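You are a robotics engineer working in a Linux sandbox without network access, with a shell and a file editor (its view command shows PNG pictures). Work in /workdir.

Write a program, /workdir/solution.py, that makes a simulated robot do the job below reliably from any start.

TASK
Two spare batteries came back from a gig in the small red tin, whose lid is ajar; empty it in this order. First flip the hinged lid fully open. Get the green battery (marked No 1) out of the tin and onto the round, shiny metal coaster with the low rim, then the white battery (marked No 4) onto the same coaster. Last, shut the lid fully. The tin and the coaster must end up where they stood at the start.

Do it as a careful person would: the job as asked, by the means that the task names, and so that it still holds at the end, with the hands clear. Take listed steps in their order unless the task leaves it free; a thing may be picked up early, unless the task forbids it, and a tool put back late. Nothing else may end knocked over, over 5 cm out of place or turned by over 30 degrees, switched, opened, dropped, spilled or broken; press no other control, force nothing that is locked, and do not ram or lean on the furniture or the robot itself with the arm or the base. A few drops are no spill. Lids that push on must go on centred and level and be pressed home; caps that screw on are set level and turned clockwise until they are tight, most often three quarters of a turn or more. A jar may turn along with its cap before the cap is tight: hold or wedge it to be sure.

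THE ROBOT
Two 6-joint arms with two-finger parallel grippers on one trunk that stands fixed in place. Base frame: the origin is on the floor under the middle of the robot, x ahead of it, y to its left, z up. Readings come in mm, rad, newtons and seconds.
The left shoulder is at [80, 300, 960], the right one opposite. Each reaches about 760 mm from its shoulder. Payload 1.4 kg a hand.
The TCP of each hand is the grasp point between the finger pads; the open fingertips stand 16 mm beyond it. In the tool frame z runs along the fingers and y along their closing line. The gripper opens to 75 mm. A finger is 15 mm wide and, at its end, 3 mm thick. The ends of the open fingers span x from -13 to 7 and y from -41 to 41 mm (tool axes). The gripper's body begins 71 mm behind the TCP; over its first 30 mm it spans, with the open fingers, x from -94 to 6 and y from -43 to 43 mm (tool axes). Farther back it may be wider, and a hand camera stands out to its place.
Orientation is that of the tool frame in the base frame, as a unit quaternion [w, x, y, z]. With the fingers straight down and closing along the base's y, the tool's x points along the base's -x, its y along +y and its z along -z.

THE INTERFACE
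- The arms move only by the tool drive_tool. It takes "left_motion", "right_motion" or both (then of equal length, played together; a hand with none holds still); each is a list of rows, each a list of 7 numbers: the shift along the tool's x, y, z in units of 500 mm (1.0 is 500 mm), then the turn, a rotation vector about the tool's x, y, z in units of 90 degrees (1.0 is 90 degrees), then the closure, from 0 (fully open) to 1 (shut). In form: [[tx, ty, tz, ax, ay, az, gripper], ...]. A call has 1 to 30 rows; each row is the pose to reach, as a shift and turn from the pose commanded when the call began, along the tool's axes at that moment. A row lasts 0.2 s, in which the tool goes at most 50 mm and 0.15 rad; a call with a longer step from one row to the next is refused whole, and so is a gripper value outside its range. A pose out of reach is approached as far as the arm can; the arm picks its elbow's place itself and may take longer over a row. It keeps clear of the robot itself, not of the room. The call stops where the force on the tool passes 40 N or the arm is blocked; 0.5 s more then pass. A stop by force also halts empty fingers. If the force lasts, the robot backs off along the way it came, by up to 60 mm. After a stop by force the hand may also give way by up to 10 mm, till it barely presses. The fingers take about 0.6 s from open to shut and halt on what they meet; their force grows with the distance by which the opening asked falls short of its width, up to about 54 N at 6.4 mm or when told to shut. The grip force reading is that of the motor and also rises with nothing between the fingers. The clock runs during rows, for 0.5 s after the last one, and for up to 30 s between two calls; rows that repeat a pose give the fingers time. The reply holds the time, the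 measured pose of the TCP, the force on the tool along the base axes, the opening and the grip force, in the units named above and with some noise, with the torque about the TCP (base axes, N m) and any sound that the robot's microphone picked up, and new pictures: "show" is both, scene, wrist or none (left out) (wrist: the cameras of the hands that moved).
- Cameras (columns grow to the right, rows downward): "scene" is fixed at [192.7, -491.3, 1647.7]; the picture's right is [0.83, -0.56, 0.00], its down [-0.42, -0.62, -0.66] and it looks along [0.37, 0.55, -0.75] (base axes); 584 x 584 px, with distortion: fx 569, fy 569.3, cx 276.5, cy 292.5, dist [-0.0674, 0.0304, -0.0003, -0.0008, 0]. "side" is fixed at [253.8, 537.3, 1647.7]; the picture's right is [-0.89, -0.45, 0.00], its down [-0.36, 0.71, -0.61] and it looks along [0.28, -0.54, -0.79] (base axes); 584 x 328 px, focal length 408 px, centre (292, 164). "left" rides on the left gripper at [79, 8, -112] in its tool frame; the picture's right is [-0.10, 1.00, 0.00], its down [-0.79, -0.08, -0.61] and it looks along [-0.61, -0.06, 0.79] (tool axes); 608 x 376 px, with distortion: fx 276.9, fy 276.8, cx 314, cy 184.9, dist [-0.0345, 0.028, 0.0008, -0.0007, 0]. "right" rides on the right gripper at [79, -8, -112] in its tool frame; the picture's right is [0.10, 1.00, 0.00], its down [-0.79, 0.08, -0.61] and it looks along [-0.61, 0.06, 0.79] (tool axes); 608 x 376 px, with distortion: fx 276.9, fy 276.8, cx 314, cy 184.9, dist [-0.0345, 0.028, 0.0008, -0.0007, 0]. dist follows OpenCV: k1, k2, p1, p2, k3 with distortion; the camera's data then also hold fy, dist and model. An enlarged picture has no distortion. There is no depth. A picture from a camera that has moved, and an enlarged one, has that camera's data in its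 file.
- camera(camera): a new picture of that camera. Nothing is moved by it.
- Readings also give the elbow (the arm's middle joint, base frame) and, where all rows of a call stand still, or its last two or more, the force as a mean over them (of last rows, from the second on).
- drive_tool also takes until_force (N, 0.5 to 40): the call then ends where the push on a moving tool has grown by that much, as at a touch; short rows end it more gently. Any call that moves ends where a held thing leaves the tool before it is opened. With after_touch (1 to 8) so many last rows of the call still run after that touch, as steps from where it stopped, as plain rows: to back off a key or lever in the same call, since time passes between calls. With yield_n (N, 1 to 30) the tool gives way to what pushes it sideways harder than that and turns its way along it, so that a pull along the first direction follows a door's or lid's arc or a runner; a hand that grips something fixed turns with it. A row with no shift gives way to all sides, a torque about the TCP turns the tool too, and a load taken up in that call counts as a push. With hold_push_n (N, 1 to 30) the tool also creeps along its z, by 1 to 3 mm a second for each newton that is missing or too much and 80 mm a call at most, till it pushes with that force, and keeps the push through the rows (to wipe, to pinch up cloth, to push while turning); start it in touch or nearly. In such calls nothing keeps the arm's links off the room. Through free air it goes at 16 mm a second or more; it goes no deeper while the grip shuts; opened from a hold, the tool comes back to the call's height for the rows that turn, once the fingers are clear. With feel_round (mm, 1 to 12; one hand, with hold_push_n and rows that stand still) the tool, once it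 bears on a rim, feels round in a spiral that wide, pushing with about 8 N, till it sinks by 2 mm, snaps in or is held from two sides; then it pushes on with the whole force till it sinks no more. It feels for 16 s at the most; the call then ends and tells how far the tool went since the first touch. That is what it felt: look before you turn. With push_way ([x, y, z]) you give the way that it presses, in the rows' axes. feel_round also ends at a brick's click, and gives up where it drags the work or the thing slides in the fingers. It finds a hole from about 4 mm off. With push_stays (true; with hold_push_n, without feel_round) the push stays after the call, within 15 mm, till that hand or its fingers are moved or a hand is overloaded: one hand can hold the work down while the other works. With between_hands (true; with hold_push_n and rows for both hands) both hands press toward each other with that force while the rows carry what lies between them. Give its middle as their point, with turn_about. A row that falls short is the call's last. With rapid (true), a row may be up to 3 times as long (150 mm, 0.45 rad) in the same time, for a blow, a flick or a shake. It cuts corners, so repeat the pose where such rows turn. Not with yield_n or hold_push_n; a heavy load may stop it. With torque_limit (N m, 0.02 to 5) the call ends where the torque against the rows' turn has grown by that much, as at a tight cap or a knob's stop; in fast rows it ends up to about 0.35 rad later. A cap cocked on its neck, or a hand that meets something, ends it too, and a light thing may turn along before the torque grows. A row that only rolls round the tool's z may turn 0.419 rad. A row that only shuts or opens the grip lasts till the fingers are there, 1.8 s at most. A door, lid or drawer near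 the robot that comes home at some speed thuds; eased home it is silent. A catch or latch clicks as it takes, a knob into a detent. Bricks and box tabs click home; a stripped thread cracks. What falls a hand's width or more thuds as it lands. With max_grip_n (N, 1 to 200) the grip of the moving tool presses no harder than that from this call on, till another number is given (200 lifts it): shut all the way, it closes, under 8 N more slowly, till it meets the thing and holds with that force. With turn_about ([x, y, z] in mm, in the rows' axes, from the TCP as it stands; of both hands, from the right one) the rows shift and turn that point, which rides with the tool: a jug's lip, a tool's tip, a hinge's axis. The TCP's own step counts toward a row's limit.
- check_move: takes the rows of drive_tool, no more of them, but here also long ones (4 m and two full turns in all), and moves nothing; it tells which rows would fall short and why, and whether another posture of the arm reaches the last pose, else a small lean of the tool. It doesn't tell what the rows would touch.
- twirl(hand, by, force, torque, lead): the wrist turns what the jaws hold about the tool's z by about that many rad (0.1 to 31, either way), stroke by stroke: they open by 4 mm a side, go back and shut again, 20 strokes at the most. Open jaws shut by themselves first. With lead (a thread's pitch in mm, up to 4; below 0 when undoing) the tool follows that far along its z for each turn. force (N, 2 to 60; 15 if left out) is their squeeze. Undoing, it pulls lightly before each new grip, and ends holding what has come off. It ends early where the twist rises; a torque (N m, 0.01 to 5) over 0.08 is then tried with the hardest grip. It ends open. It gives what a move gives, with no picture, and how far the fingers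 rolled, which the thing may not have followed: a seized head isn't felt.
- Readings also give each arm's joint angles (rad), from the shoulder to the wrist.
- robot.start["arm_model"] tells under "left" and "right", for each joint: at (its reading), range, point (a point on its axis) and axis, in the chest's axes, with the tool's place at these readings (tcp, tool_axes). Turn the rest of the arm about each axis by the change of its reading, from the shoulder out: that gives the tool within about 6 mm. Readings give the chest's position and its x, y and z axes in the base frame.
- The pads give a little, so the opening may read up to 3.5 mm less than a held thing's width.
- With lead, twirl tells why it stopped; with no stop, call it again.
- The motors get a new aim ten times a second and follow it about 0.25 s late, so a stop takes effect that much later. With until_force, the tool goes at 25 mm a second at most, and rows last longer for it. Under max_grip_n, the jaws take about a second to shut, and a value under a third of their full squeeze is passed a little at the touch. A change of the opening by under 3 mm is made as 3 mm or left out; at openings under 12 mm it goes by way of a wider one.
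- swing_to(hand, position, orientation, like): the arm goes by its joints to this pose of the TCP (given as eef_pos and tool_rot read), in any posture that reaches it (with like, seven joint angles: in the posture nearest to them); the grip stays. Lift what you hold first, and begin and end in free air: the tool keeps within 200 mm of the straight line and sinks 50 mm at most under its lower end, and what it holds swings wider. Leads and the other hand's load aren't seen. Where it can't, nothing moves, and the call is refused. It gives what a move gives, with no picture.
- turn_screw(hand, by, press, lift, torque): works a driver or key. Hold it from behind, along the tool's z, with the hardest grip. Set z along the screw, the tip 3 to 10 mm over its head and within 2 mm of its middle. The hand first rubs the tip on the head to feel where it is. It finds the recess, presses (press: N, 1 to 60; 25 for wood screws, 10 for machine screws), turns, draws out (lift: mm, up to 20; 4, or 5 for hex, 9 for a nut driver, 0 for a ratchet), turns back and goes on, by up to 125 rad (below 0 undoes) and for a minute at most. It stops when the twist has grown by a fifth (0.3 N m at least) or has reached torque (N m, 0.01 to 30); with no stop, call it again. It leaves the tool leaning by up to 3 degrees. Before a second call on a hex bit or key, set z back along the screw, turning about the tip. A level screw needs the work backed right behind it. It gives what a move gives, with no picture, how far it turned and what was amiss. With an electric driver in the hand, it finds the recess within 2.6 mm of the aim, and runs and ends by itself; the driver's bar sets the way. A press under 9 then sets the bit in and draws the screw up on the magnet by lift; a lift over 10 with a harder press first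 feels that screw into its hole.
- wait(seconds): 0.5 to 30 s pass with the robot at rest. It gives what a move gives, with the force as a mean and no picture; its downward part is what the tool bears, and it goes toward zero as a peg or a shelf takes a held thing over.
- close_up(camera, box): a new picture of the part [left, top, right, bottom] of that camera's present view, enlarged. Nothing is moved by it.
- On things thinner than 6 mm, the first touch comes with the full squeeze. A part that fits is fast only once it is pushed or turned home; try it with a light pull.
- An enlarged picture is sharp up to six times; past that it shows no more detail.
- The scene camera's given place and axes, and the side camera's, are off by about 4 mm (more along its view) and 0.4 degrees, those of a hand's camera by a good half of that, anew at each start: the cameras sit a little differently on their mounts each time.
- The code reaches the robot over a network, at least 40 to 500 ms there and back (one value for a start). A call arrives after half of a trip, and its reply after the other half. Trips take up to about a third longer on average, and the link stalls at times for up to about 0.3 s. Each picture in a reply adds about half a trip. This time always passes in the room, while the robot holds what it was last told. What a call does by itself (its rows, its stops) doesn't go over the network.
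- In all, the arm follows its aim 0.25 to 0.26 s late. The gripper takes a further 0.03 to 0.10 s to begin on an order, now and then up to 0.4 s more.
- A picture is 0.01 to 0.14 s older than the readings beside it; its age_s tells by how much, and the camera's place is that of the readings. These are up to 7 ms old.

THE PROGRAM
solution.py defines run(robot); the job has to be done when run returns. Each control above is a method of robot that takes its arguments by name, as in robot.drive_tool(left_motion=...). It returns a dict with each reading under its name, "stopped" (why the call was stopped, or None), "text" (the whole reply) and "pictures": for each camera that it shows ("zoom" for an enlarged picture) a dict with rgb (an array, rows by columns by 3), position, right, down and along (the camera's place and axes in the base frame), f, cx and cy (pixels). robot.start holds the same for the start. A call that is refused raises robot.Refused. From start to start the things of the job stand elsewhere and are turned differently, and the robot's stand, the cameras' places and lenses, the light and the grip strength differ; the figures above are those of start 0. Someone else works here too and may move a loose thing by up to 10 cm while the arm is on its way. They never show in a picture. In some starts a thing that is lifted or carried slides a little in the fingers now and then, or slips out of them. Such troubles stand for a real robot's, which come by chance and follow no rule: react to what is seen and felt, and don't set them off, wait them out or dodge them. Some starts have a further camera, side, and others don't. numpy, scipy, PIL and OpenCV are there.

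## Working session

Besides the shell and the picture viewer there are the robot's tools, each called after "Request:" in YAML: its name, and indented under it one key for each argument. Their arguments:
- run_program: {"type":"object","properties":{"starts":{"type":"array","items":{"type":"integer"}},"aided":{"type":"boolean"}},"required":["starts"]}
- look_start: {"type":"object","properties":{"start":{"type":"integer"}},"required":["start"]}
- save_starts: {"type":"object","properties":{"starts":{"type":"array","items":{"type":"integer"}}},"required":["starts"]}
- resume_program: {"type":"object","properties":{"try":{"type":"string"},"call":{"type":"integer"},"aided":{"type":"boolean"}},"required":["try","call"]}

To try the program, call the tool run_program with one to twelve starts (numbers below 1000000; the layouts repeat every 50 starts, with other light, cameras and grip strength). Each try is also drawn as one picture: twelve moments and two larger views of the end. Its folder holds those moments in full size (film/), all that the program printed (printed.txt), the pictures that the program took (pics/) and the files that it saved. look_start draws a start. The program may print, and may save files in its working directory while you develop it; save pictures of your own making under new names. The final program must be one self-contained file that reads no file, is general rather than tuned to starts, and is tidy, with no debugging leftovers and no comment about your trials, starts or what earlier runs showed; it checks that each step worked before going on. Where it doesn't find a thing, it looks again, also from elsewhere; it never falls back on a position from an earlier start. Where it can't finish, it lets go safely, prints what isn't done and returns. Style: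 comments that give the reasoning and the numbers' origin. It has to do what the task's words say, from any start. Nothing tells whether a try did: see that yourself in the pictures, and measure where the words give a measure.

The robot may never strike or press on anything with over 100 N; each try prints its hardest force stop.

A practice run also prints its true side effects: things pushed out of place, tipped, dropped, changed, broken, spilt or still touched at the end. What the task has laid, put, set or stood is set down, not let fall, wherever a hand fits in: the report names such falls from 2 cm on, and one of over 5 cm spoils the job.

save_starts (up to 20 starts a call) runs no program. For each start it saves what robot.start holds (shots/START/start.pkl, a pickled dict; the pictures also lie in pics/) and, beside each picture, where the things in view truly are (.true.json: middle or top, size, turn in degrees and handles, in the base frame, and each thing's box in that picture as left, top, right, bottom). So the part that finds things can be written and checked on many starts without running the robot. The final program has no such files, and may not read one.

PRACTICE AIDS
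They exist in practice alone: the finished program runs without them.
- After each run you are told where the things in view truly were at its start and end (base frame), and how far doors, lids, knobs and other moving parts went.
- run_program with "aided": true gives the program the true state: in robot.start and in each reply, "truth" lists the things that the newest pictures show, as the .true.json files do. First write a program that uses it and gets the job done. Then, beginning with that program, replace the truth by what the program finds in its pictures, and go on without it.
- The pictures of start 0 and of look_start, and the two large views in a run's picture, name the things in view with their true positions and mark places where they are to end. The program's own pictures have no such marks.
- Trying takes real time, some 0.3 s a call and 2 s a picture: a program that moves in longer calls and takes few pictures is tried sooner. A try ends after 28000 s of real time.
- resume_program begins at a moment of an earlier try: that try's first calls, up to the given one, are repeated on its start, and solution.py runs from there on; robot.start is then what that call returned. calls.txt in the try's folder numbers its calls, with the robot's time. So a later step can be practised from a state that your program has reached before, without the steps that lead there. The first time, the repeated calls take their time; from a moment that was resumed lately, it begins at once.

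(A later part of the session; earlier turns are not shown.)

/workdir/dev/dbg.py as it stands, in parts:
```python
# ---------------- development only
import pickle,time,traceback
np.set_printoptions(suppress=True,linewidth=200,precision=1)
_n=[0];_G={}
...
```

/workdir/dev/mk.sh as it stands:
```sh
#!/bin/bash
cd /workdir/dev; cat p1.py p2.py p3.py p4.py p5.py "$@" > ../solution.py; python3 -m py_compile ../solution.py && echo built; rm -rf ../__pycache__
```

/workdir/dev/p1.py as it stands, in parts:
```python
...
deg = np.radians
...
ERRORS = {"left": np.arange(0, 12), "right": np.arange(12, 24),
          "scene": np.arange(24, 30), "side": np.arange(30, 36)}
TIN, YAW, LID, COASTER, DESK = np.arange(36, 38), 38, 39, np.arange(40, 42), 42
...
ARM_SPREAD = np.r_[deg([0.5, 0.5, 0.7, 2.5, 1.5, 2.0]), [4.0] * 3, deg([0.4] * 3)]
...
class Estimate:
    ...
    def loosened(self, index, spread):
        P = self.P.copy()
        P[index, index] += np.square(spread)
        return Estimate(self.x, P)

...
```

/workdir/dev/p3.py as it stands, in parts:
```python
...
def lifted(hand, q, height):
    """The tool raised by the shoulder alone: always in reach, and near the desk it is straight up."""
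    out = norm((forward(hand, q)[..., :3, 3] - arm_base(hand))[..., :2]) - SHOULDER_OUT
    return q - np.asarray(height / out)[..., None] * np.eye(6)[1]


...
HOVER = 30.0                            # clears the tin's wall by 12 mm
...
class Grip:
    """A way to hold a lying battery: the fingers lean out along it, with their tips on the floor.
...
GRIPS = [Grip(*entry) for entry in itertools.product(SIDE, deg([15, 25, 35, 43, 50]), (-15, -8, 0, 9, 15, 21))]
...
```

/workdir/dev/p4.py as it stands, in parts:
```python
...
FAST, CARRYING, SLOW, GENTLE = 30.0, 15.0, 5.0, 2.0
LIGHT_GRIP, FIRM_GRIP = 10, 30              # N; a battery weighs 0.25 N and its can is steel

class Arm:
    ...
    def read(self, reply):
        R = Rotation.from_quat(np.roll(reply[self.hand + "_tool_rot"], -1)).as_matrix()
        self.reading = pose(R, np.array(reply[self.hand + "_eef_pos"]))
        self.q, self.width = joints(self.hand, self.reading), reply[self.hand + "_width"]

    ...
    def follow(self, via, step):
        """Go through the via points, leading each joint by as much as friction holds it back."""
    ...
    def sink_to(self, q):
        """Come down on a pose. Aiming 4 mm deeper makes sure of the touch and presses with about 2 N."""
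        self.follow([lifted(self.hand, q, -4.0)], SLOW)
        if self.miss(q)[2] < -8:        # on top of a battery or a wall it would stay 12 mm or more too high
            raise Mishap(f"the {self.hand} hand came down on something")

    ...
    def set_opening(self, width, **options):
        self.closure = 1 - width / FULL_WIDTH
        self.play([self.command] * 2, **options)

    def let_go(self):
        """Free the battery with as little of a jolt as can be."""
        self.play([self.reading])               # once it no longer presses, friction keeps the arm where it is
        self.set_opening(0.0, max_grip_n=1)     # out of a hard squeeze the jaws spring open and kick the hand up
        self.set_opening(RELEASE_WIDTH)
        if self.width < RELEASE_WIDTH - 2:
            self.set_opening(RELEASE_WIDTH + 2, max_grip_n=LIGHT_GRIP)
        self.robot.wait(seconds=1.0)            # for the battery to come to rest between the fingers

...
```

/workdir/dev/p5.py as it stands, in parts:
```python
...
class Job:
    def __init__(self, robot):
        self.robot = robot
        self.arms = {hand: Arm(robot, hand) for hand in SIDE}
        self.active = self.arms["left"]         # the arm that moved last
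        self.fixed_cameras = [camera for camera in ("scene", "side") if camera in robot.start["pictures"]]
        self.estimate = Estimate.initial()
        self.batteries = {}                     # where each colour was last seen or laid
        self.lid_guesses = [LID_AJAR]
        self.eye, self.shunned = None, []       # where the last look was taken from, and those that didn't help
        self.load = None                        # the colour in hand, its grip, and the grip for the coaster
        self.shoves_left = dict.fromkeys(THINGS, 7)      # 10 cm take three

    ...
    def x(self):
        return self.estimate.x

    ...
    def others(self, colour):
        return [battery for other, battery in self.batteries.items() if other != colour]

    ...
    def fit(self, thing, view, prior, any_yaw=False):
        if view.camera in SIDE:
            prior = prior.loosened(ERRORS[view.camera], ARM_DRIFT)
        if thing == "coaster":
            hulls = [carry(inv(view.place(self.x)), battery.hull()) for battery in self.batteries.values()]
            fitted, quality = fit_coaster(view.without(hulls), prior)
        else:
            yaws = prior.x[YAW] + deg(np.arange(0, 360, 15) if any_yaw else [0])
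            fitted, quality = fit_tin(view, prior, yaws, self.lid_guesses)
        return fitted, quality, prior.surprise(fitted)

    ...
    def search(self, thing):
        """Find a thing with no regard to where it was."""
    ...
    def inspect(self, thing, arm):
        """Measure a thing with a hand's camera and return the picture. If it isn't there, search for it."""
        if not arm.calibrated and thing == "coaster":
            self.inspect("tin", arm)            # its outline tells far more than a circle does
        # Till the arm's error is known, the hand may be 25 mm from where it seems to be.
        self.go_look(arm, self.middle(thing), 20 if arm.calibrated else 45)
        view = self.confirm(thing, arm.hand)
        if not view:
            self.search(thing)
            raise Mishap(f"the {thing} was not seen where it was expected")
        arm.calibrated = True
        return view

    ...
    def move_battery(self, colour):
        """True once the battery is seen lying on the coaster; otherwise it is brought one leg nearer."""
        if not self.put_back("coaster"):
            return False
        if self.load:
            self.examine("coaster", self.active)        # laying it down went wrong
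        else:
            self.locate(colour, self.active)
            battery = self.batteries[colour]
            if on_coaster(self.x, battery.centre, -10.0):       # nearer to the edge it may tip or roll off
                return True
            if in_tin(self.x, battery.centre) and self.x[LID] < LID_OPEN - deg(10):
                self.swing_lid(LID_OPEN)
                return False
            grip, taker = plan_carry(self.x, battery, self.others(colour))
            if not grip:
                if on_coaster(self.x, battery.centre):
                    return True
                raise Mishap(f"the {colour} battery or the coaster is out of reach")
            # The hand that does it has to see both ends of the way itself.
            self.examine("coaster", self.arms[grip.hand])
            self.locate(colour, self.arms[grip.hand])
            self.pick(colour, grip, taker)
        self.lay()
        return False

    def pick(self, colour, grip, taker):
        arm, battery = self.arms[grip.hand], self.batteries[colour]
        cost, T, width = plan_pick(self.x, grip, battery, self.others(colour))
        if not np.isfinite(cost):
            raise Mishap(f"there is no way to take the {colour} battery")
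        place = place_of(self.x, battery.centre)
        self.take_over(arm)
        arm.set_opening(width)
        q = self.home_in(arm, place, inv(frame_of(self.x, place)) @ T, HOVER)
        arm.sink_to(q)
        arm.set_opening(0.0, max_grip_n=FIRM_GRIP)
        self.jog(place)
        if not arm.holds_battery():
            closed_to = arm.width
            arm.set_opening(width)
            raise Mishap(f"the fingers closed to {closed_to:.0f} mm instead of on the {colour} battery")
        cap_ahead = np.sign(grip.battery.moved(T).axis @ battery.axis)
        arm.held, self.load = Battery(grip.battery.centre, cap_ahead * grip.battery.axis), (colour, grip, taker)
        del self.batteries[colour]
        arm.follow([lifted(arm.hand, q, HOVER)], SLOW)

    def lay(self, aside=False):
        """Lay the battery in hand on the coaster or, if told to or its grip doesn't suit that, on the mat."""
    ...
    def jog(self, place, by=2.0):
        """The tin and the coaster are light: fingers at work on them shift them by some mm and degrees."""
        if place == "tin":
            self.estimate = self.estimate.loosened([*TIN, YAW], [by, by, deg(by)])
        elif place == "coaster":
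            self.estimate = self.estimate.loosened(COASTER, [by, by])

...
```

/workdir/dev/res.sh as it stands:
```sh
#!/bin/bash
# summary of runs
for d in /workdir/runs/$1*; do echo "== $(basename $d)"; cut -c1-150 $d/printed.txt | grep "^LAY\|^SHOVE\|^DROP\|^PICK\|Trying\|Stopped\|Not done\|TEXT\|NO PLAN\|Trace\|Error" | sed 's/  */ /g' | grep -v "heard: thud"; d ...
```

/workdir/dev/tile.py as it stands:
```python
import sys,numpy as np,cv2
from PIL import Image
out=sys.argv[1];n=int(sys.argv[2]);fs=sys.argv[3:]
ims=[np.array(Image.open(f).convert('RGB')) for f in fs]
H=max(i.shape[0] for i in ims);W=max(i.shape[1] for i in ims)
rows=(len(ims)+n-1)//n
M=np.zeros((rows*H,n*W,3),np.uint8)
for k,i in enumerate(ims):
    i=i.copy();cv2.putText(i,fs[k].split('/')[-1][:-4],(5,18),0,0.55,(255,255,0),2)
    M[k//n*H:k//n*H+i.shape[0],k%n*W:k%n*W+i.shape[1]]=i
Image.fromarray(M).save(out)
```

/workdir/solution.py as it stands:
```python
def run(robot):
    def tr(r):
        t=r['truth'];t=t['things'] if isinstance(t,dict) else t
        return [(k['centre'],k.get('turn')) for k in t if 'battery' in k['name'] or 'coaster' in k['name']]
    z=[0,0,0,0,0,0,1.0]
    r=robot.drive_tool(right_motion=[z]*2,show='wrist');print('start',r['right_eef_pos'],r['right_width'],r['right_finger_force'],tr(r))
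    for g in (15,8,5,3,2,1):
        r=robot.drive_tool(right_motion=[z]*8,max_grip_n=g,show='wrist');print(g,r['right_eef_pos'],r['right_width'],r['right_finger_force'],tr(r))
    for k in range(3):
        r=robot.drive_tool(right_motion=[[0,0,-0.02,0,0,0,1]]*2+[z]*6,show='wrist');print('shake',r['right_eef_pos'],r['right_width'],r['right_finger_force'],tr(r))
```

Request:
resume_program:
  try: "041_start203"
  call: 91
  aided: true

```text
start 203: the program ran to its end; ended at 208 s after 10 calls; force stops 0; side effects: cell is still touched; picture: runs/043_start203/film.png
truly, at the start (base frame, mm): pick tin lid middle [621.0, 1.0, 971.0], turned to 29.6 degrees (shut 0.0, open 115.0); rechargeable battery middle [608.0, 10.0, 942.0], turned -90.0 degrees; metal coaster middle [745.0, -70.0, 937.0], turned 71.0 degrees; rechargeable battery middle [633.0, -10.0, 942.0], turned -90.0 degrees; keypad full stop key middle [620.0, 288.0, 946.0], slid to -0.0 (shut 0.0, open 2.0); keypad zero key middle [620.0, 316.0, 946.0], slid to -0.0 (shut 0.0, open 2.0); clear key middle [620.0, 269.0, 946.0], slid to -0.0 (shut 0.0, open 2.0); right arrow key middle [620.0, 349.0, 946.0], slid to -0.0 (shut 0.0, open 2.0); down arrow key middle [620.0, 368.0, 946.0], slid to -0.0 (shut 0.0, open 2.0); left arrow key middle [620.0, 386.0, 946.0], slid to -0.0 (shut 0.0, open 2.0); keypad two key middle [640.0, 306.0, 947.0], slid to -0.0 (shut 0.0, open 2.0); keypad three key middle [640.0, 288.0, 947.0], slid to -0.0 (shut 0.0, open 2.0); keypad one key middle [640.0, 325.0, 947.0], slid to -0.0 (shut 0.0, open 2.0); keypad enter key middle [640.0, 269.0, 947.0], slid to -0.0 (shut 0.0, open 2.0); right control key middle [620.0, 416.0, 946.0], slid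 to -0.0 (shut 0.0, open 2.0); up arrow key middle [640.0, 368.0, 947.0], slid to -0.0 (shut 0.0, open 2.0)
truly, at the end (base frame, mm): pick tin lid middle [650.0, 36.0, 986.0], turned to 115.0 degrees (shut 0.0, open 115.0); rechargeable battery middle [733.0, -101.0, 969.0], turned -50.0 degrees; metal coaster middle [745.0, -70.0, 937.0], turned 71.0 degrees; rechargeable battery middle [632.0, -11.0, 942.0], turned -90.0 degrees; desk mat middle [682.0, 13.0, 932.0], turned -90.0 degrees; pick tin middle [620.0, 0.0, 943.0], turned -40.0 degrees; desk middle [873.0, -16.0, 889.0], slid to 0.1 (shut 0.0, open 170.0); speaker key middle [904.0, -238.0, 973.0], slid to -0.0 (shut 0.0, open 2.0); keypad full stop key middle [620.0, 288.0, 946.0], slid to -0.0 (shut 0.0, open 2.0); keypad zero key middle [620.0, 316.0, 946.0], slid to -0.0 (shut 0.0, open 2.0); clear key middle [620.0, 269.0, 946.0], slid to -0.0 (shut 0.0, open 2.0); right arrow key middle [620.0, 349.0, 946.0], slid to -0.0 (shut 0.0, open 2.0); down arrow key middle [620.0, 368.0, 946.0], slid to -0.0 (shut 0.0, open 2.0); left arrow key middle [620.0, 386.0, 946.0], slid to -0.0 (shut 0.0, open 2.0); tablet middle [889.0, 9.0, 1091.0], turned -90.0 degrees; keypad two key middle [640.0, 306.0, 947.0], slid to -0.0 (shut 0.0, open 2.0)
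truly, parts that move: pick tin lid turns from 0 (shut) to 115 (open) degrees: 29.6 at the start, 29.6 to 115 on the way, 115 at the end; keypad full stop key slides from 0 (shut) to 2 (open) mm: -0 at the start, -0 to -0 on the way, -0 at the end; keypad zero key slides from 0 (shut) to 2 (open) mm: -0 at the start, -0 to -0 on the way, -0 at the end; clear key slides from 0 (shut) to 2 (open) mm: -0 at the start, -0 to -0 on the way, -0 at the end; right arrow key slides from 0 (shut) to 2 (open) mm: -0 at the start, -0 to -0 on the way, -0 at the end; down arrow key slides from 0 (shut) to 2 (open) mm: -0 at the start, -0 to -0 on the way, -0 at the end; left arrow key slides from 0 (shut) to 2 (open) mm: -0 at the start, -0 to -0 on the way, -0 at the end; keypad two key slides from 0 (shut) to 2 (open) mm: -0 at the start, -0 to -0 on the way, -0 at the end
start [714.4, -117.4, 974.4] 12.9 28.4 [([730.0, -98.0, 975.0], None), ([745.0, -70.0, 937.0], None), ([632.0, -11.0, 942.0], None)]
15 [714.8, -117.8, 974.8] 13.3 17.6 [([731.0, -99.0, 975.0], None), ([745.0, -70.0, 937.0], None), ([632.0, -11.0, 942.0], None)]
8 [714.9, -117.8, 974.9] 13.7 7.9 [([731.0, -99.0, 975.0], None), ([745.0, -70.0, 937.0], None), ([632.0, -11.0, 942.0], None)]
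5 [715.0, -117.9, 974.9] 13.7 7.7 [([731.0, -99.0, 975.0], None), ([745.0, -70.0, 937.0], None), ([632.0, -11.0, 942.0], None)]
3 [715.5, -117.8, 974.8] 13.7 6.7 [([732.0, -99.0, 975.0], None), ([745.0, -70.0, 937.0], None), ([632.0, -11.0, 942.0], None)]
2 [715.6, -117.9, 974.7] 13.7 6.3 [([732.0, -99.0, 975.0], None), ([745.0, -70.0, 937.0], None), ([632.0, -11.0, 942.0], None)]
1 [716.1, -118.9, 969.9] 13.7 5.9 [([733.0, -100.0, 970.0], None), ([745.0, -70.0, 937.0], None), ([632.0, -11.0, 942.0], None)]
shake [718.0, -118.3, 977.6] 13.7 5.3 [([734.0, -100.0, 978.0], None), ([745.0, -70.0, 937.0], None), ([632.0, -11.0, 942.0], None)]
shake [716.5, -118.5, 978.1] 13.7 5.7 [([733.0, -100.0, 979.0], None), ([745.0, -70.0, 937.0], None), ([632.0, -11.0, 942.0], None)]
shake [716.0, -117.6, 970.6] 13.7 6.2 [([733.0, -101.0, 971.0], None), ([745.0, -70.0, 937.0], None), ([632.0, -11.0, 942.0], None)]
```

```bash
cd /workdir/dev; cat p1.py > e13.py; cat >> e13.py <<'E'
def run(robot):
    def tr(r):
        t=r['truth'];t=t['things'] if isinstance(t,dict) else t
        return [k['centre'] for k in t if 'battery' in k['name'] or 'coaster' in k['name']]
    z=[0,0,0,0,0,0,1.0]
    def show(n,r):print(n,r['right_eef_pos'],r['right_width'],r['right_finger_force'],r['right_force'],tr(r))
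    r=robot.drive_tool(right_motion=[z]*2,show='wrist');show('start',r)
    r=robot.drive_tool(right_motion=[z]*2,max_grip_n=1,show='wrist');show('light',r)
    R=Rotation.from_quat(np.roll(r['right_tool_rot'],-1)).as_matrix()
    for k in range(5):
        d=R.T@[0,0,-8.0]/500
        r=robot.drive_tool(right_motion=[[*(d*f),0,0,0,1] for f in(0.5,1,1)],show='wrist');show('down',r)
E
cp e13.py ../solution.py
```

```text
(no output)
```

Request:
resume_program:
  try: "041_start203"
  call: 154
  aided: true

```text
start 203: the program ran to its end; ended at 336 s after 7 calls; force stops 0; side effects: cell is still touched; picture: runs/044_start203/film.png
truly, at the start (base frame, mm): pick tin lid middle [621.0, 1.0, 971.0], turned to 29.6 degrees (shut 0.0, open 115.0); rechargeable battery middle [608.0, 10.0, 942.0], turned -90.0 degrees; metal coaster middle [745.0, -70.0, 937.0], turned 71.0 degrees; rechargeable battery middle [633.0, -10.0, 942.0], turned -90.0 degrees; keypad full stop key middle [620.0, 288.0, 946.0], slid to -0.0 (shut 0.0, open 2.0); keypad zero key middle [620.0, 316.0, 946.0], slid to -0.0 (shut 0.0, open 2.0); clear key middle [620.0, 269.0, 946.0], slid to -0.0 (shut 0.0, open 2.0); right arrow key middle [620.0, 349.0, 946.0], slid to -0.0 (shut 0.0, open 2.0); down arrow key middle [620.0, 368.0, 946.0], slid to -0.0 (shut 0.0, open 2.0); left arrow key middle [620.0, 386.0, 946.0], slid to -0.0 (shut 0.0, open 2.0); keypad two key middle [640.0, 306.0, 947.0], slid to -0.0 (shut 0.0, open 2.0); keypad three key middle [640.0, 288.0, 947.0], slid to -0.0 (shut 0.0, open 2.0); keypad one key middle [640.0, 325.0, 947.0], slid to -0.0 (shut 0.0, open 2.0); keypad enter key middle [640.0, 269.0, 947.0], slid to -0.0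 (shut 0.0, open 2.0); right control key middle [620.0, 416.0, 946.0], slid to -0.0 (shut 0.0, open 2.0); up arrow key middle [640.0, 368.0, 947.0], slid to -0.0 (shut 0.0, open 2.0)
truly, at the end (base frame, mm): pick tin lid middle [649.0, 29.0, 986.0], turned to 115.0 degrees (shut 0.0, open 115.0); rechargeable battery middle [744.0, -90.0, 948.0], turned -48.0 degrees; metal coaster middle [745.0, -70.0, 937.0], turned 71.0 degrees; rechargeable battery middle [720.0, -79.0, 951.0], turned -52.0 degrees; desk mat middle [682.0, 13.0, 932.0], turned -90.0 degrees; pick tin middle [618.0, -6.0, 943.0], turned -40.0 degrees; desk middle [873.0, -16.0, 889.0], slid to 0.1 (shut 0.0, open 170.0); keypad full stop key middle [620.0, 288.0, 946.0], slid to -0.0 (shut 0.0, open 2.0); keypad zero key middle [620.0, 316.0, 946.0], slid to -0.0 (shut 0.0, open 2.0); clear key middle [620.0, 269.0, 946.0], slid to -0.0 (shut 0.0, open 2.0); right arrow key middle [620.0, 349.0, 946.0], slid to -0.0 (shut 0.0, open 2.0); down arrow key middle [620.0, 368.0, 946.0], slid to -0.0 (shut 0.0, open 2.0); left arrow key middle [620.0, 386.0, 946.0], slid to -0.0 (shut 0.0, open 2.0); keypad two key middle [640.0, 306.0, 947.0], slid to -0.0 (shut 0.0, open 2.0); keypad three key middle [640.0, 288.0, 947.0], slid to -0.0 (shut 0.0, open 2.0); keypad one key middle [640.0, 325.0, 947.0], slid to -0.0 (shut 0.0, open 2.0)
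truly, parts that move: pick tin lid turns from 0 (shut) to 115 (open) degrees: 29.6 at the start, 29.6 to 115 on the way, 115 at the end; keypad full stop key slides from 0 (shut) to 2 (open) mm: -0 at the start, -0 to -0 on the way, -0 at the end; keypad zero key slides from 0 (shut) to 2 (open) mm: -0 at the start, -0 to -0 on the way, -0 at the end; clear key slides from 0 (shut) to 2 (open) mm: -0 at the start, -0 to -0 on the way, -0 at the end; right arrow key slides from 0 (shut) to 2 (open) mm: -0 at the start, -0 to -0 on the way, -0 at the end; down arrow key slides from 0 (shut) to 2 (open) mm: -0 at the start, -0 to -0 on the way, -0 at the end; left arrow key slides from 0 (shut) to 2 (open) mm: -0 at the start, -0 to -0 on the way, -0 at the end; keypad two key slides from 0 (shut) to 2 (open) mm: -0 at the start, -0 to -0 on the way, -0 at the end
start [698.2, -98.4, 971.0] 12.9 28.4 [3.4, 0.5, 0.6] [[744.0, -90.0, 948.0], [745.0, -70.0, 937.0], [716.0, -80.0, 974.0]]
light [698.2, -99.7, 971.2] 13.7 5.4 [-3.2, -1.2, -1.7] [[744.0, -90.0, 948.0], [745.0, -70.0, 937.0], [715.0, -80.0, 974.0]]
down [699.1, -98.3, 964.4] 13.7 5.7 [0.4, -0.4, -1.3] [[744.0, -90.0, 948.0], [745.0, -70.0, 937.0], [716.0, -80.0, 967.0]]
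down [699.1, -99.0, 957.7] 13.7 5.4 [-5.3, -2.0, -2.0] [[744.0, -90.0, 948.0], [745.0, -70.0, 937.0], [716.0, -80.0, 961.0]]
down [698.8, -99.0, 948.8] 13.7 6.1 [-4.0, -0.3, -1.0] [[744.0, -90.0, 948.0], [745.0, -70.0, 937.0], [716.0, -80.0, 952.0]]
down [700.1, -97.5, 946.6] 13.7 5.7 [-1.8, -1.0, -0.3] [[744.0, -90.0, 948.0], [745.0, -70.0, 937.0], [717.0, -79.0, 950.0]]
down [702.8, -97.0, 946.5] 13.7 5.4 [-0.7, -0.8, 2.1] [[744.0, -90.0, 948.0], [745.0, -70.0, 937.0], [720.0, -79.0, 951.0]]
```

```bash
cd /workdir/dev; ls ../runs/044_start203/pics | grep png | tail -9 | tr '\n' ' '; P=../runs/044_start203/pics; python3 tile.py ../m.png 2 ../runs/041_start203/pics/185_zoom.png $(ls $P/*right.png | tail -7 | sed -n '1p;5p;7p')
```

```text
192_right.png 193_right.png 194_right.png 195_right.png 196_right.png 197_right.png 199_right.png 
```

View /workdir/m.png

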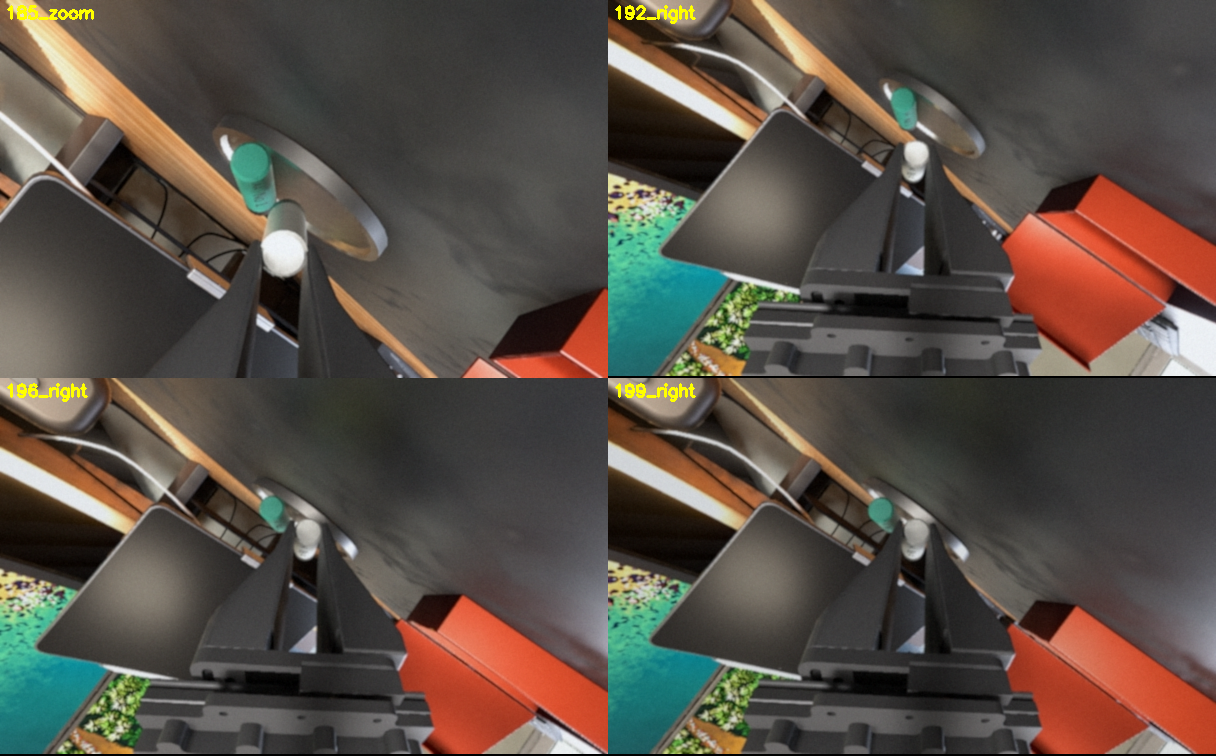

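```bash
cd /workdir/dev; python3 - <<'E'
def sub(f,a,b):
    s=open(f).read();assert s.count(a)==1,(f,a,s.count(a));open(f,'w').write(s.replace(a,b))
sub('p5.py','''        else:
            yaws = prior.x[YAW]''','''        else:
            # The tin is not quite its model, so each side of it tells slightly different angles.
            prior = prior.loosened([YAW, LID], deg([0.2, 0.5]))
            yaws = prior.x[YAW]''')
sub('p5.py','''        if not view:
            self.search(thing)
''','''        if not view:
            # Either the thing has moved, or the arm's error is not what it seemed.
            self.estimate = self.estimate.loosened(ERRORS[arm.hand], ARM_SPREAD / 3)
            self.search(thing)
''')
sub('p5.py','''        arm.sink_to(q)
        arm.let_go()
''','''        # Held this loosely, a battery that has tilted in the fingers comes level as it lands.
        arm.set_opening(0.0, max_grip_n=LOOSE_GRIP)
        self.jog(place)
        self.regrip = True                      # unless it lands
        arm.sink_to(q)
        self.regrip = False
        arm.let_go()
''')
sub('p5.py','''        self.jog(place)
        arm.follow([lifted(arm.hand, q, HOVER)], SLOW)

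    def push_in''','''        arm.follow([lifted(arm.hand, q, HOVER)], SLOW)

    def push_in''')
sub('p5.py','''        self.shoves_left =''','''        self.regrip = False                     # the battery in hand wouldn't land, so it is to be taken anew
        self.shoves_left =''')
sub('p5.py','''        self.lay()
        return False
''','''        self.lay(aside=self.regrip)
        return False
''')
sub('p5.py','''        del self.batteries[colour]
''','''        del self.batteries[colour]
        self.regrip = False
''')
sub('p5.py','''        self.regrip = True                      # unless it lands
        arm.sink_to(q)
        self.regrip = False
''','''        try:
            arm.sink_to(q)
        except Mishap:
            self.regrip = True
            raise
''')
sub('p4.py','''LIGHT_GRIP, FIRM_GRIP = 10, 30              # N; a battery weighs 0.25 N and its can is steel''',
'''# N; a battery weighs 0.25 N and its can is steel. Told to hold with 1 N, the jaws keep about 6 N by their own friction.
LOOSE_GRIP, LIGHT_GRIP, FIRM_GRIP = 1, 10, 30''')
sub('p4.py','''        """Free the battery with as little of a jolt as can be."""''','''        """Free a loosely held battery without a jolt. Out of a hard squeeze the jaws would kick the hand up."""''')
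sub('p4.py','''        self.set_opening(0.0, max_grip_n=1)     # out of a hard squeeze the jaws spring open and kick the hand up
''','')
s=open('dbg.py').read()
s=s.replace("import pickle,time,traceback\n","""import pickle,time,traceback,builtins
_log=open('log.txt','w')
def print(*a):
    builtins.print(*a,file=_log,flush=True)
    if str(a[0]).startswith(('Trying','Stopped','Not done','DROP')):builtins.print(*a)
""")
open('dbg.py','w').write(s)
s=open('res.sh').read().replace('printed.txt','log.txt');open('res.sh','w').write(s)
E
cat > inj3.py <<'E'
# development only: take the battery with another lean than believed, as if it had tilted in the fingers
_pp=plan_pick;_S={'on':False}
_pk3=Job.pick
def plan_pick(x,grip,battery,others):
    if _S['on']:grip=_S['g']
    return _pp(x,grip,battery,others)
def _pick3(self,colour,g,tk):
    if colour not in _S:
        _S[colour]=1
        for lean in (50,43):
            _S['g']=Grip(g.hand,deg(lean),15)
            if np.isfinite(_pp(self.x,_S['g'],self.batteries[colour],self.others(colour))[0]):break
        g=tk=GRIPS[30*(g.hand=='right')+(6*0+4)];_S['on']=True;print('DROP pretend tilt',lean-15)
    try:return _pk3(self,colour,g,tk)
    finally:_S['on']=False
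Job.pick=_pick3
E
./mk.sh dbg.py inj3.py; awk 'length>120{print NR": "$0}' p?.py; grep "^\(4\|24\|29\|16\|6\) " /tmp/carry_after.txt
```

```text
built
4 [488 -80] | l35/0 p7 r0.3 tw 0 sl 0 fall 0.0 R 12 5.2s || l43/-8 p3 r1.4 tw 0 sl -0 fall 0.0 R 19 2.9s
6 [559 -34] | l43/-8 p8 r0.2 tw 0 sl -0 fall 0.0 R 12 4.8s || l43/-8 p3 r1.6 tw 0 sl -0 fall 0.0 R 19 3.2s
16 [500  16] | l25/0 p6 r0.3 tw 0 sl -0 fall 0.0 R 12 5.3s || l25/0 p1 r1.7 tw 0 sl -0 fall 0.0 R 19 3.2s
24 [528 -96] | l43/-8 p8 r0.6 tw 0 sl -0 fall 0.0 R 13 4.3s || l43/0 p3 r1.7 tw 0 sl -0 fall 0.0 R 19 2.4s
29 [470 -39] | l25/0 p6 r0.5 tw 0 sl -0 fall 0.0 R 13 5.3s || l35/0 p2 r1.4 tw 0 sl 0 fall 0.0 R 19 3.1s
```

Request:
run_program:
  starts: [256,74]
  aided: true

```text
start 256: the program ran to its end; ended at 349 s after 171 calls; force stops 0; side effects: none; picture: runs/045_start256/film.png
truly, at the start (base frame, mm): pick tin lid middle [521.0, 101.0, 971.0], turned to 29.5 degrees (shut 0.0, open 115.0); rechargeable battery middle [508.0, 110.0, 942.0], turned -90.0 degrees; metal coaster middle [559.0, -34.0, 937.0], turned -99.0 degrees; rechargeable battery middle [533.0, 89.0, 942.0], turned -90.0 degrees; desk up key middle [382.0, -546.0, 887.0], slid to -0.0 (shut 0.0, open 2.0); keypad zero key middle [520.0, 416.0, 946.0], slid to -0.0 (shut 0.0, open 2.0); right arrow key middle [520.0, 449.0, 946.0], slid to -0.0 (shut 0.0, open 2.0); down arrow key middle [520.0, 468.0, 946.0], slid to -0.0 (shut 0.0, open 2.0); keypad two key middle [540.0, 406.0, 947.0], slid to -0.0 (shut 0.0, open 2.0); keypad one key middle [540.0, 425.0, 947.0], slid to -0.0 (shut 0.0, open 2.0); left arrow key middle [520.0, 486.0, 946.0], slid to -0.0 (shut 0.0, open 2.0); up arrow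 key middle [540.0, 468.0, 947.0], slid to -0.0 (shut 0.0, open 2.0); keypad equals key middle [561.0, 369.0, 948.0], slid to -0.0 (shut 0.0, open 2.0); right control key middle [520.0, 516.0, 946.0], slid to -0.0 (shut 0.0, open 2.0); keypad six key middle [561.0, 388.0, 948.0], slid to -0.0 (shut 0.0, open 2.0); keypad five key middle [561.0, 406.0, 948.0], slid to -0.0 (shut 0.0, open 2.0)
truly, at the end (base frame, mm): pick tin lid middle [517.0, 97.0, 954.0], turned to -0.0 degrees (shut 0.0, open 115.0); rechargeable battery middle [568.0, -24.0, 948.0], turned -124.0 degrees; metal coaster middle [559.0, -34.0, 937.0], turned -99.0 degrees; rechargeable battery middle [553.0, -52.0, 948.0], turned -124.0 degrees; clear key middle [520.0, 369.0, 946.0], slid to -0.0 (shut 0.0, open 2.0); keypad full stop key middle [520.0, 388.0, 946.0], slid to -0.0 (shut 0.0, open 2.0); keypad zero key middle [520.0, 416.0, 946.0], slid to -0.0 (shut 0.0, open 2.0); right arrow key middle [520.0, 449.0, 946.0], slid to -0.0 (shut 0.0, open 2.0); keypad enter key middle [540.0, 369.0, 947.0], slid to -0.0 (shut 0.0, open 2.0); keypad three key middle [540.0, 388.0, 947.0], slid to -0.0 (shut 0.0, open 2.0); down arrow key middle [520.0, 468.0, 946.0], slid to -0.0 (shut 0.0, open 2.0); keypad two key middle [540.0, 406.0, 947.0], slid to -0.0 (shut 0.0, open 2.0); keypad one key middle [540.0, 425.0, 947.0], slid to -0.0 (shut 0.0, open 2.0); left arrow key middle [520.0, 486.0, 946.0], slid to -0.0 (shut 0.0, open 2.0); desk up key middle [382.0, -546.0, 887.0], slid to -0.0 (shut 0.0, open 2.0); keypad equals key middle [561.0, 369.0, 948.0], slid to -0.0 (shut 0.0, open 2.0)
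truly, parts that move: pick tin lid turns from 0 (shut) to 115 (open) degrees: 29.5 at the start, -0 to 113.6 on the way, -0 at the end; desk up key slides from 0 (shut) to 2 (open) mm: -0 at the start, -0 to -0 on the way, -0 at the end; keypad zero key slides from 0 (shut) to 2 (open) mm: -0 at the start, -0 to -0 on the way, -0 at the end; right arrow key slides from 0 (shut) to 2 (open) mm: -0 at the start, -0 to -0 on the way, -0 at the end; down arrow key slides from 0 (shut) to 2 (open) mm: -0 at the start, -0 to -0 on the way, -0 at the end; keypad two key slides from 0 (shut) to 2 (open) mm: -0 at the start, -0 to -0 on the way, -0 at the end; keypad one key slides from 0 (shut) to 2 (open) mm: -0 at the start, -0 to -0 on the way, -0 at the end; left arrow key slides from 0 (shut) to 2 (open) mm: -0 at the start, -0 to -0 on the way, -0 at the end
DROP pretend tilt 28
Trying again: there is no way to take the green battery
Trying again: the left arm stopped in row 9 (left hand): the held thing left the tool; the commanded pose is now the measured one
DROP pretend tilt 35
Trying again: the left arm stopped in row 8 (left hand): the held thing left the tool; the commanded pose is now the measured one

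start 74: the program ran to its end; ended at 274 s after 127 calls; force stops 0; side effects: none; picture: runs/045_start74/film.png
truly, at the start (base frame, mm): pick tin lid middle [571.0, 51.0, 971.0], turned to 29.6 degrees (shut 0.0, open 115.0); rechargeable battery middle [558.0, 60.0, 942.0], turned -90.0 degrees; metal coaster middle [528.0, -96.0, 937.0], turned -156.0 degrees; rechargeable battery middle [583.0, 40.0, 942.0], turned -90.0 degrees; clear key middle [570.0, 319.0, 946.0], slid to -0.0 (shut 0.0, open 2.0); keypad full stop key middle [570.0, 338.0, 946.0], slid to -0.0 (shut 0.0, open 2.0); keypad zero key middle [570.0, 366.0, 946.0], slid to -0.0 (shut 0.0, open 2.0); right arrow key middle [570.0, 399.0, 946.0], slid to -0.0 (shut 0.0, open 2.0); keypad enter key middle [590.0, 319.0, 947.0], slid to -0.0 (shut 0.0, open 2.0); keypad three key middle [590.0, 338.0, 947.0], slid to -0.0 (shut 0.0, open 2.0); down arrow key middle [570.0, 418.0, 946.0], slid to -0.0 (shut 0.0, open 2.0); keypad two key middle [590.0, 356.0, 947.0], slid to -0.0 (shut 0.0, open 2.0); keypad one key middle [590.0, 375.0, 947.0], slid to -0.0 (shut 0.0, open 2.0); left arrow key middle [570.0, 436.0, 946.0], slid to -0.0 (shut 0.0, open 2.0); keypad equals key middle [611.0, 319.0, 948.0], slid to -0.0 (shut 0.0, open 2.0); keypad six key middle [611.0, 338.0, 948.0], slid to -0.0 (shut 0.0, open 2.0)
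truly, at the end (base frame, mm): pick tin lid middle [568.0, 46.0, 954.0], turned to -0.0 degrees (shut 0.0, open 115.0); rechargeable battery middle [537.0, -89.0, 948.0], turned -131.0 degrees; metal coaster middle [528.0, -96.0, 937.0], turned -156.0 degrees; rechargeable battery middle [514.0, -95.0, 948.0], turned -149.0 degrees; clear key middle [570.0, 319.0, 946.0], slid to -0.0 (shut 0.0, open 2.0); keypad full stop key middle [570.0, 338.0, 946.0], slid to -0.0 (shut 0.0, open 2.0); keypad zero key middle [570.0, 366.0, 946.0], slid to -0.0 (shut 0.0, open 2.0); right arrow key middle [570.0, 399.0, 946.0], slid to -0.0 (shut 0.0, open 2.0); keypad enter key middle [590.0, 319.0, 947.0], slid to -0.0 (shut 0.0, open 2.0); keypad three key middle [590.0, 338.0, 947.0], slid to -0.0 (shut 0.0, open 2.0); keypad two key middle [590.0, 356.0, 947.0], slid to -0.0 (shut 0.0, open 2.0); down arrow key middle [570.0, 418.0, 946.0], slid to -0.0 (shut 0.0, open 2.0); keypad one key middle [590.0, 375.0, 947.0], slid to -0.0 (shut 0.0, open 2.0); left arrow key middle [570.0, 436.0, 946.0], slid to -0.0 (shut 0.0, open 2.0); keypad equals key middle [611.0, 319.0, 948.0], slid to -0.0 (shut 0.0, open 2.0); keypad six key middle [611.0, 338.0, 948.0], slid to -0.0 (shut 0.0, open 2.0)
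truly, parts that move: pick tin lid turns from 0 (shut) to 115 (open) degrees: 29.6 at the start, -0 to 115 on the way, -0 at the end; clear key slides from 0 (shut) to 2 (open) mm: -0 at the start, -0 to -0 on the way, -0 at the end; keypad full stop key slides from 0 (shut) to 2 (open) mm: -0 at the start, -0 to -0 on the way, -0 at the end; keypad zero key slides from 0 (shut) to 2 (open) mm: -0 at the start, -0 to -0 on the way, -0 at the end; right arrow key slides from 0 (shut) to 2 (open) mm: -0 at the start, -0 to -0 on the way, -0 at the end; keypad enter key slides from 0 (shut) to 2 (open) mm: -0 at the start, -0 to -0 on the way, -0 at the end; keypad three key slides from 0 (shut) to 2 (open) mm: -0 at the start, -0 to -0 on the way, -0 at the end; down arrow key slides from 0 (shut) to 2 (open) mm: -0 at the start, -0 to -0 on the way, -0 at the end
DROP pretend tilt 28
Trying again: there is no way to take the green battery
DROP pretend tilt 35
```

```bash
cd /workdir; cut -c1-150 runs/045_start256/log.txt | sed 's/  */ /g' | grep -B9 -A7 "Trying again: the left" | head -44; echo; cut -c1-130 runs/045_start74/log.txt | sed 's/  */ /g' | grep -A13 "^LAY white"; cat runs/045_start256/printed.txt | head
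```

```text
 [31] fit tin left q 1.00 s 2.1 tin [518.3 101.5] yaw -39.5 lid 113.4 co [558.4 -33.6] desk 934.4 0.1s
 left to [507.3 107. 994.5] miss [ 0.7 -1.5 1.1] w 20.6 t 113.6 F [3.6, -3.1, 0.5]
 left to [507.3 107. 994.5] miss [1. 0.3 0.9] w 20.6 t 115.0 F [1.8, -1.7, -0.7]
 [32] fit tin left q 1.00 s 1.2 tin [518.3 101.5] yaw -39.5 lid 113.3 co [558.3 -33.6] desk 934.4 0.1s
 left to [506.5 105.5 994.6] miss [ 0.4 -0.4 0.2] w 20.6 t 116.7 F [-1.8, 1.5, -2.0]
 left to [507.7 104.9 960.7] miss [-1.5 0.7 -2.3] w 20.6 t 119.5 F [-2.9, 1.8, 0.2]
 open 0.0 -> 13.3 t 120.9
TEXT stopped in row 9 (left hand): the held thing left the tool; the commanded pose is now the measured one
 left to [506.5 105.5 994.6] miss [ 1.3 -0.2 1.8] w 0.0 t 123.3 F [1.6, 0.8, -1.2]
Trying again: the left arm stopped in row 9 (left hand): the held thing left the tool; the commanded pose is now the measured one
 left to [ 503. 106.8 1017.7] miss [-0.3 -0.7 -2.3] w 0.0 t 126.1 F [3.7, -2.3, -1.1]
 left to [ 469.2 117.5 1060.7] miss [-0.9 1. -2.3] w 75.0 t 131.1 F [1.2, -0.5, -1.7]
 [33] fit tin left q 0.96 s 0.4 tin [518.6 101.9] yaw -39.4 lid 113.5 co [558.3 -33.6] desk 934.4 0.1s
 [34] green 0.87 tin [511.7 112.9 943.4] yaw -4 true [514. 111. 942.] 0.3s
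 [35] white 0.96 tin [530.7 91. 943.4] yaw -2 true [533. 89. 942.] 0.4s
PLAN left 43/0 -> left 43/0 4.9s
 left to [ 512.3 -11.3 1045. ] miss [-0.9 0.3 -2.5] w 75.0 t 139.6 F [-5.1, 3.4, -2.8]
--
 left to [509.1 92.5 996. ] miss [ 0.9 -1.5 1.5] w 20.1 t 210.7 F [3.6, -1.9, 0.9]
 [55] fit tin left q 0.93 s 1.6 tin [517.9 102. ] yaw -39.4 lid 113.3 co [557.4 -34.2] desk 934.4 0.1s
 left to [509.1 90.3 996.6] miss [1.4 0.6 0.6] w 20.1 t 212.4 F [-1.9, 1.4, -1.0]
 left to [509.1 90.3 996.6] miss [ 0.4 -0.4 -0.6] w 20.1 t 213.8 F [-2.2, 1.1, -1.5]
 [56] fit tin left q 0.96 s 0.6 tin [517.9 102. ] yaw -39.4 lid 113.2 co [557.4 -34.2] desk 934.4 0.1s
 left to [510.7 90.3 962.4] miss [-2.8 0.3 -3.7] w 20.1 t 216.9 F [-3.6, 0.6, 0.0]
 open 0.0 -> 13.3 t 218.1
TEXT stopped in row 8 (left hand): the held thing left the tool; the commanded pose is now the measured one
 left to [509.5 90.9 996.4] miss [ 0.5 -0.6 4.3] w 0.0 t 220.1 F [1.1, -0.8, 0.2]
Trying again: the left arm stopped in row 8 (left hand): the held thing left the tool; the commanded pose is now the measured one
 left to [ 506.9 92.5 1017. ] miss [-0.4 -0.1 -0.3] w 0.0 t 222.7 F [2.6, -0.6, -0.8]
 left to [ 511.2 -13. 1044.5] miss [ 0.5 -0.9 1. ] w 75.0 t 228.1 F [-5.8, 3.3, -3.0]
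 [57] fit coaster left q 1.00 s 0.5 tin [517.9 101.9] yaw -39.4 lid 113.1 co [557.4 -34.2] desk 934.4 0.0s
 [58] green 0.98 coaster [565.5 -24.4 949.4] yaw -35 true [568. -24. 948.] 0.3s
 left to [ 491.6 96.6 1031.4] miss [ 0.3 -1.5 0.9] w 75.0 t 231.2 F [4.0, -3.3, 1.9]
 [59] fit tin left q 0.91 s 0.9 tin [518.2 102.8] yaw -39.2 lid 113.3 co [557.4 -34.2] desk 934.4 0.1s
 [60] white 0.85 tin [526.7 90.9 943.4] yaw -22 true [529. 88. 942.] 0.3s

LAY white cost 18.8 at [498.7 -78.7 950.5] yaw -64 twist 26 slope -6
 left to [484.3 -74. 995.4] miss [1.1 0.9 2.6] w 13.2 t 175.8 F [-4.6, 5.7, -2.5]
 [43] fit coaster left q 1.00 s 0.4 tin [571. 53.3] yaw -39.3 lid 115.0 co [529. -96.3] desk 933.5 0.0s
 left to [484.8 -73.4 995.6] miss [-0.2 -0.3 2.9] w 13.2 t 177.4 F [-2.8, 1.6, -1.1]
 open 0.0 -> 13.6 t 178.7
 left to [485.5 -74.3 962. ] miss [ -1.3 0.8 -10.4] w 13.8 t 181.1 F [-0.4, 1.6, 1.4]
 open 17.8 -> 17.8 t 183.4
 open 27.0 -> 26.8 t 186.1
 left to [475. -51.2 965.9] miss [0.9 1.1 1.1] w 26.8 t 190.7 F [3.6, -6.5, 1.9]
 open 0.0 -> 0.0 t 193.0
 left to [473.8 -52.5 965.9] miss [ 0.5 0.4 -4. ] w 0.0 t 194.4 F [-3.9, 6.0, -1.6]
 left to [473.8 -52.5 965.9] miss [ 0.5 -0.2 3.2] w 0.0 t 195.8 F [-3.9, 4.5, -1.7]
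 left to [473.8 -52.5 965.9] miss [-0.5 0.3 -0.1] w 0.0 t 197.5 F [0.9, -2.5, 1.4]
 left to [484.4 -75.7 965.9] miss [-0.5 -0.6 0. ] w 0.0 t 202.1 F [-3.7, 6.1, -2.1]
DROP pretend tilt 28
Trying again: there is no way to take the green battery
Trying again: the left arm stopped in row 9 (left hand): the held thing left the tool; the commanded pose is now the measured one
DROP pretend tilt 35
Trying again: the left arm stopped in row 8 (left hand): the held thing left the tool; the commanded pose is now the measured one
```

```bash
cd /workdir/dev; ./mk.sh dbg.py
```

```text
built
```

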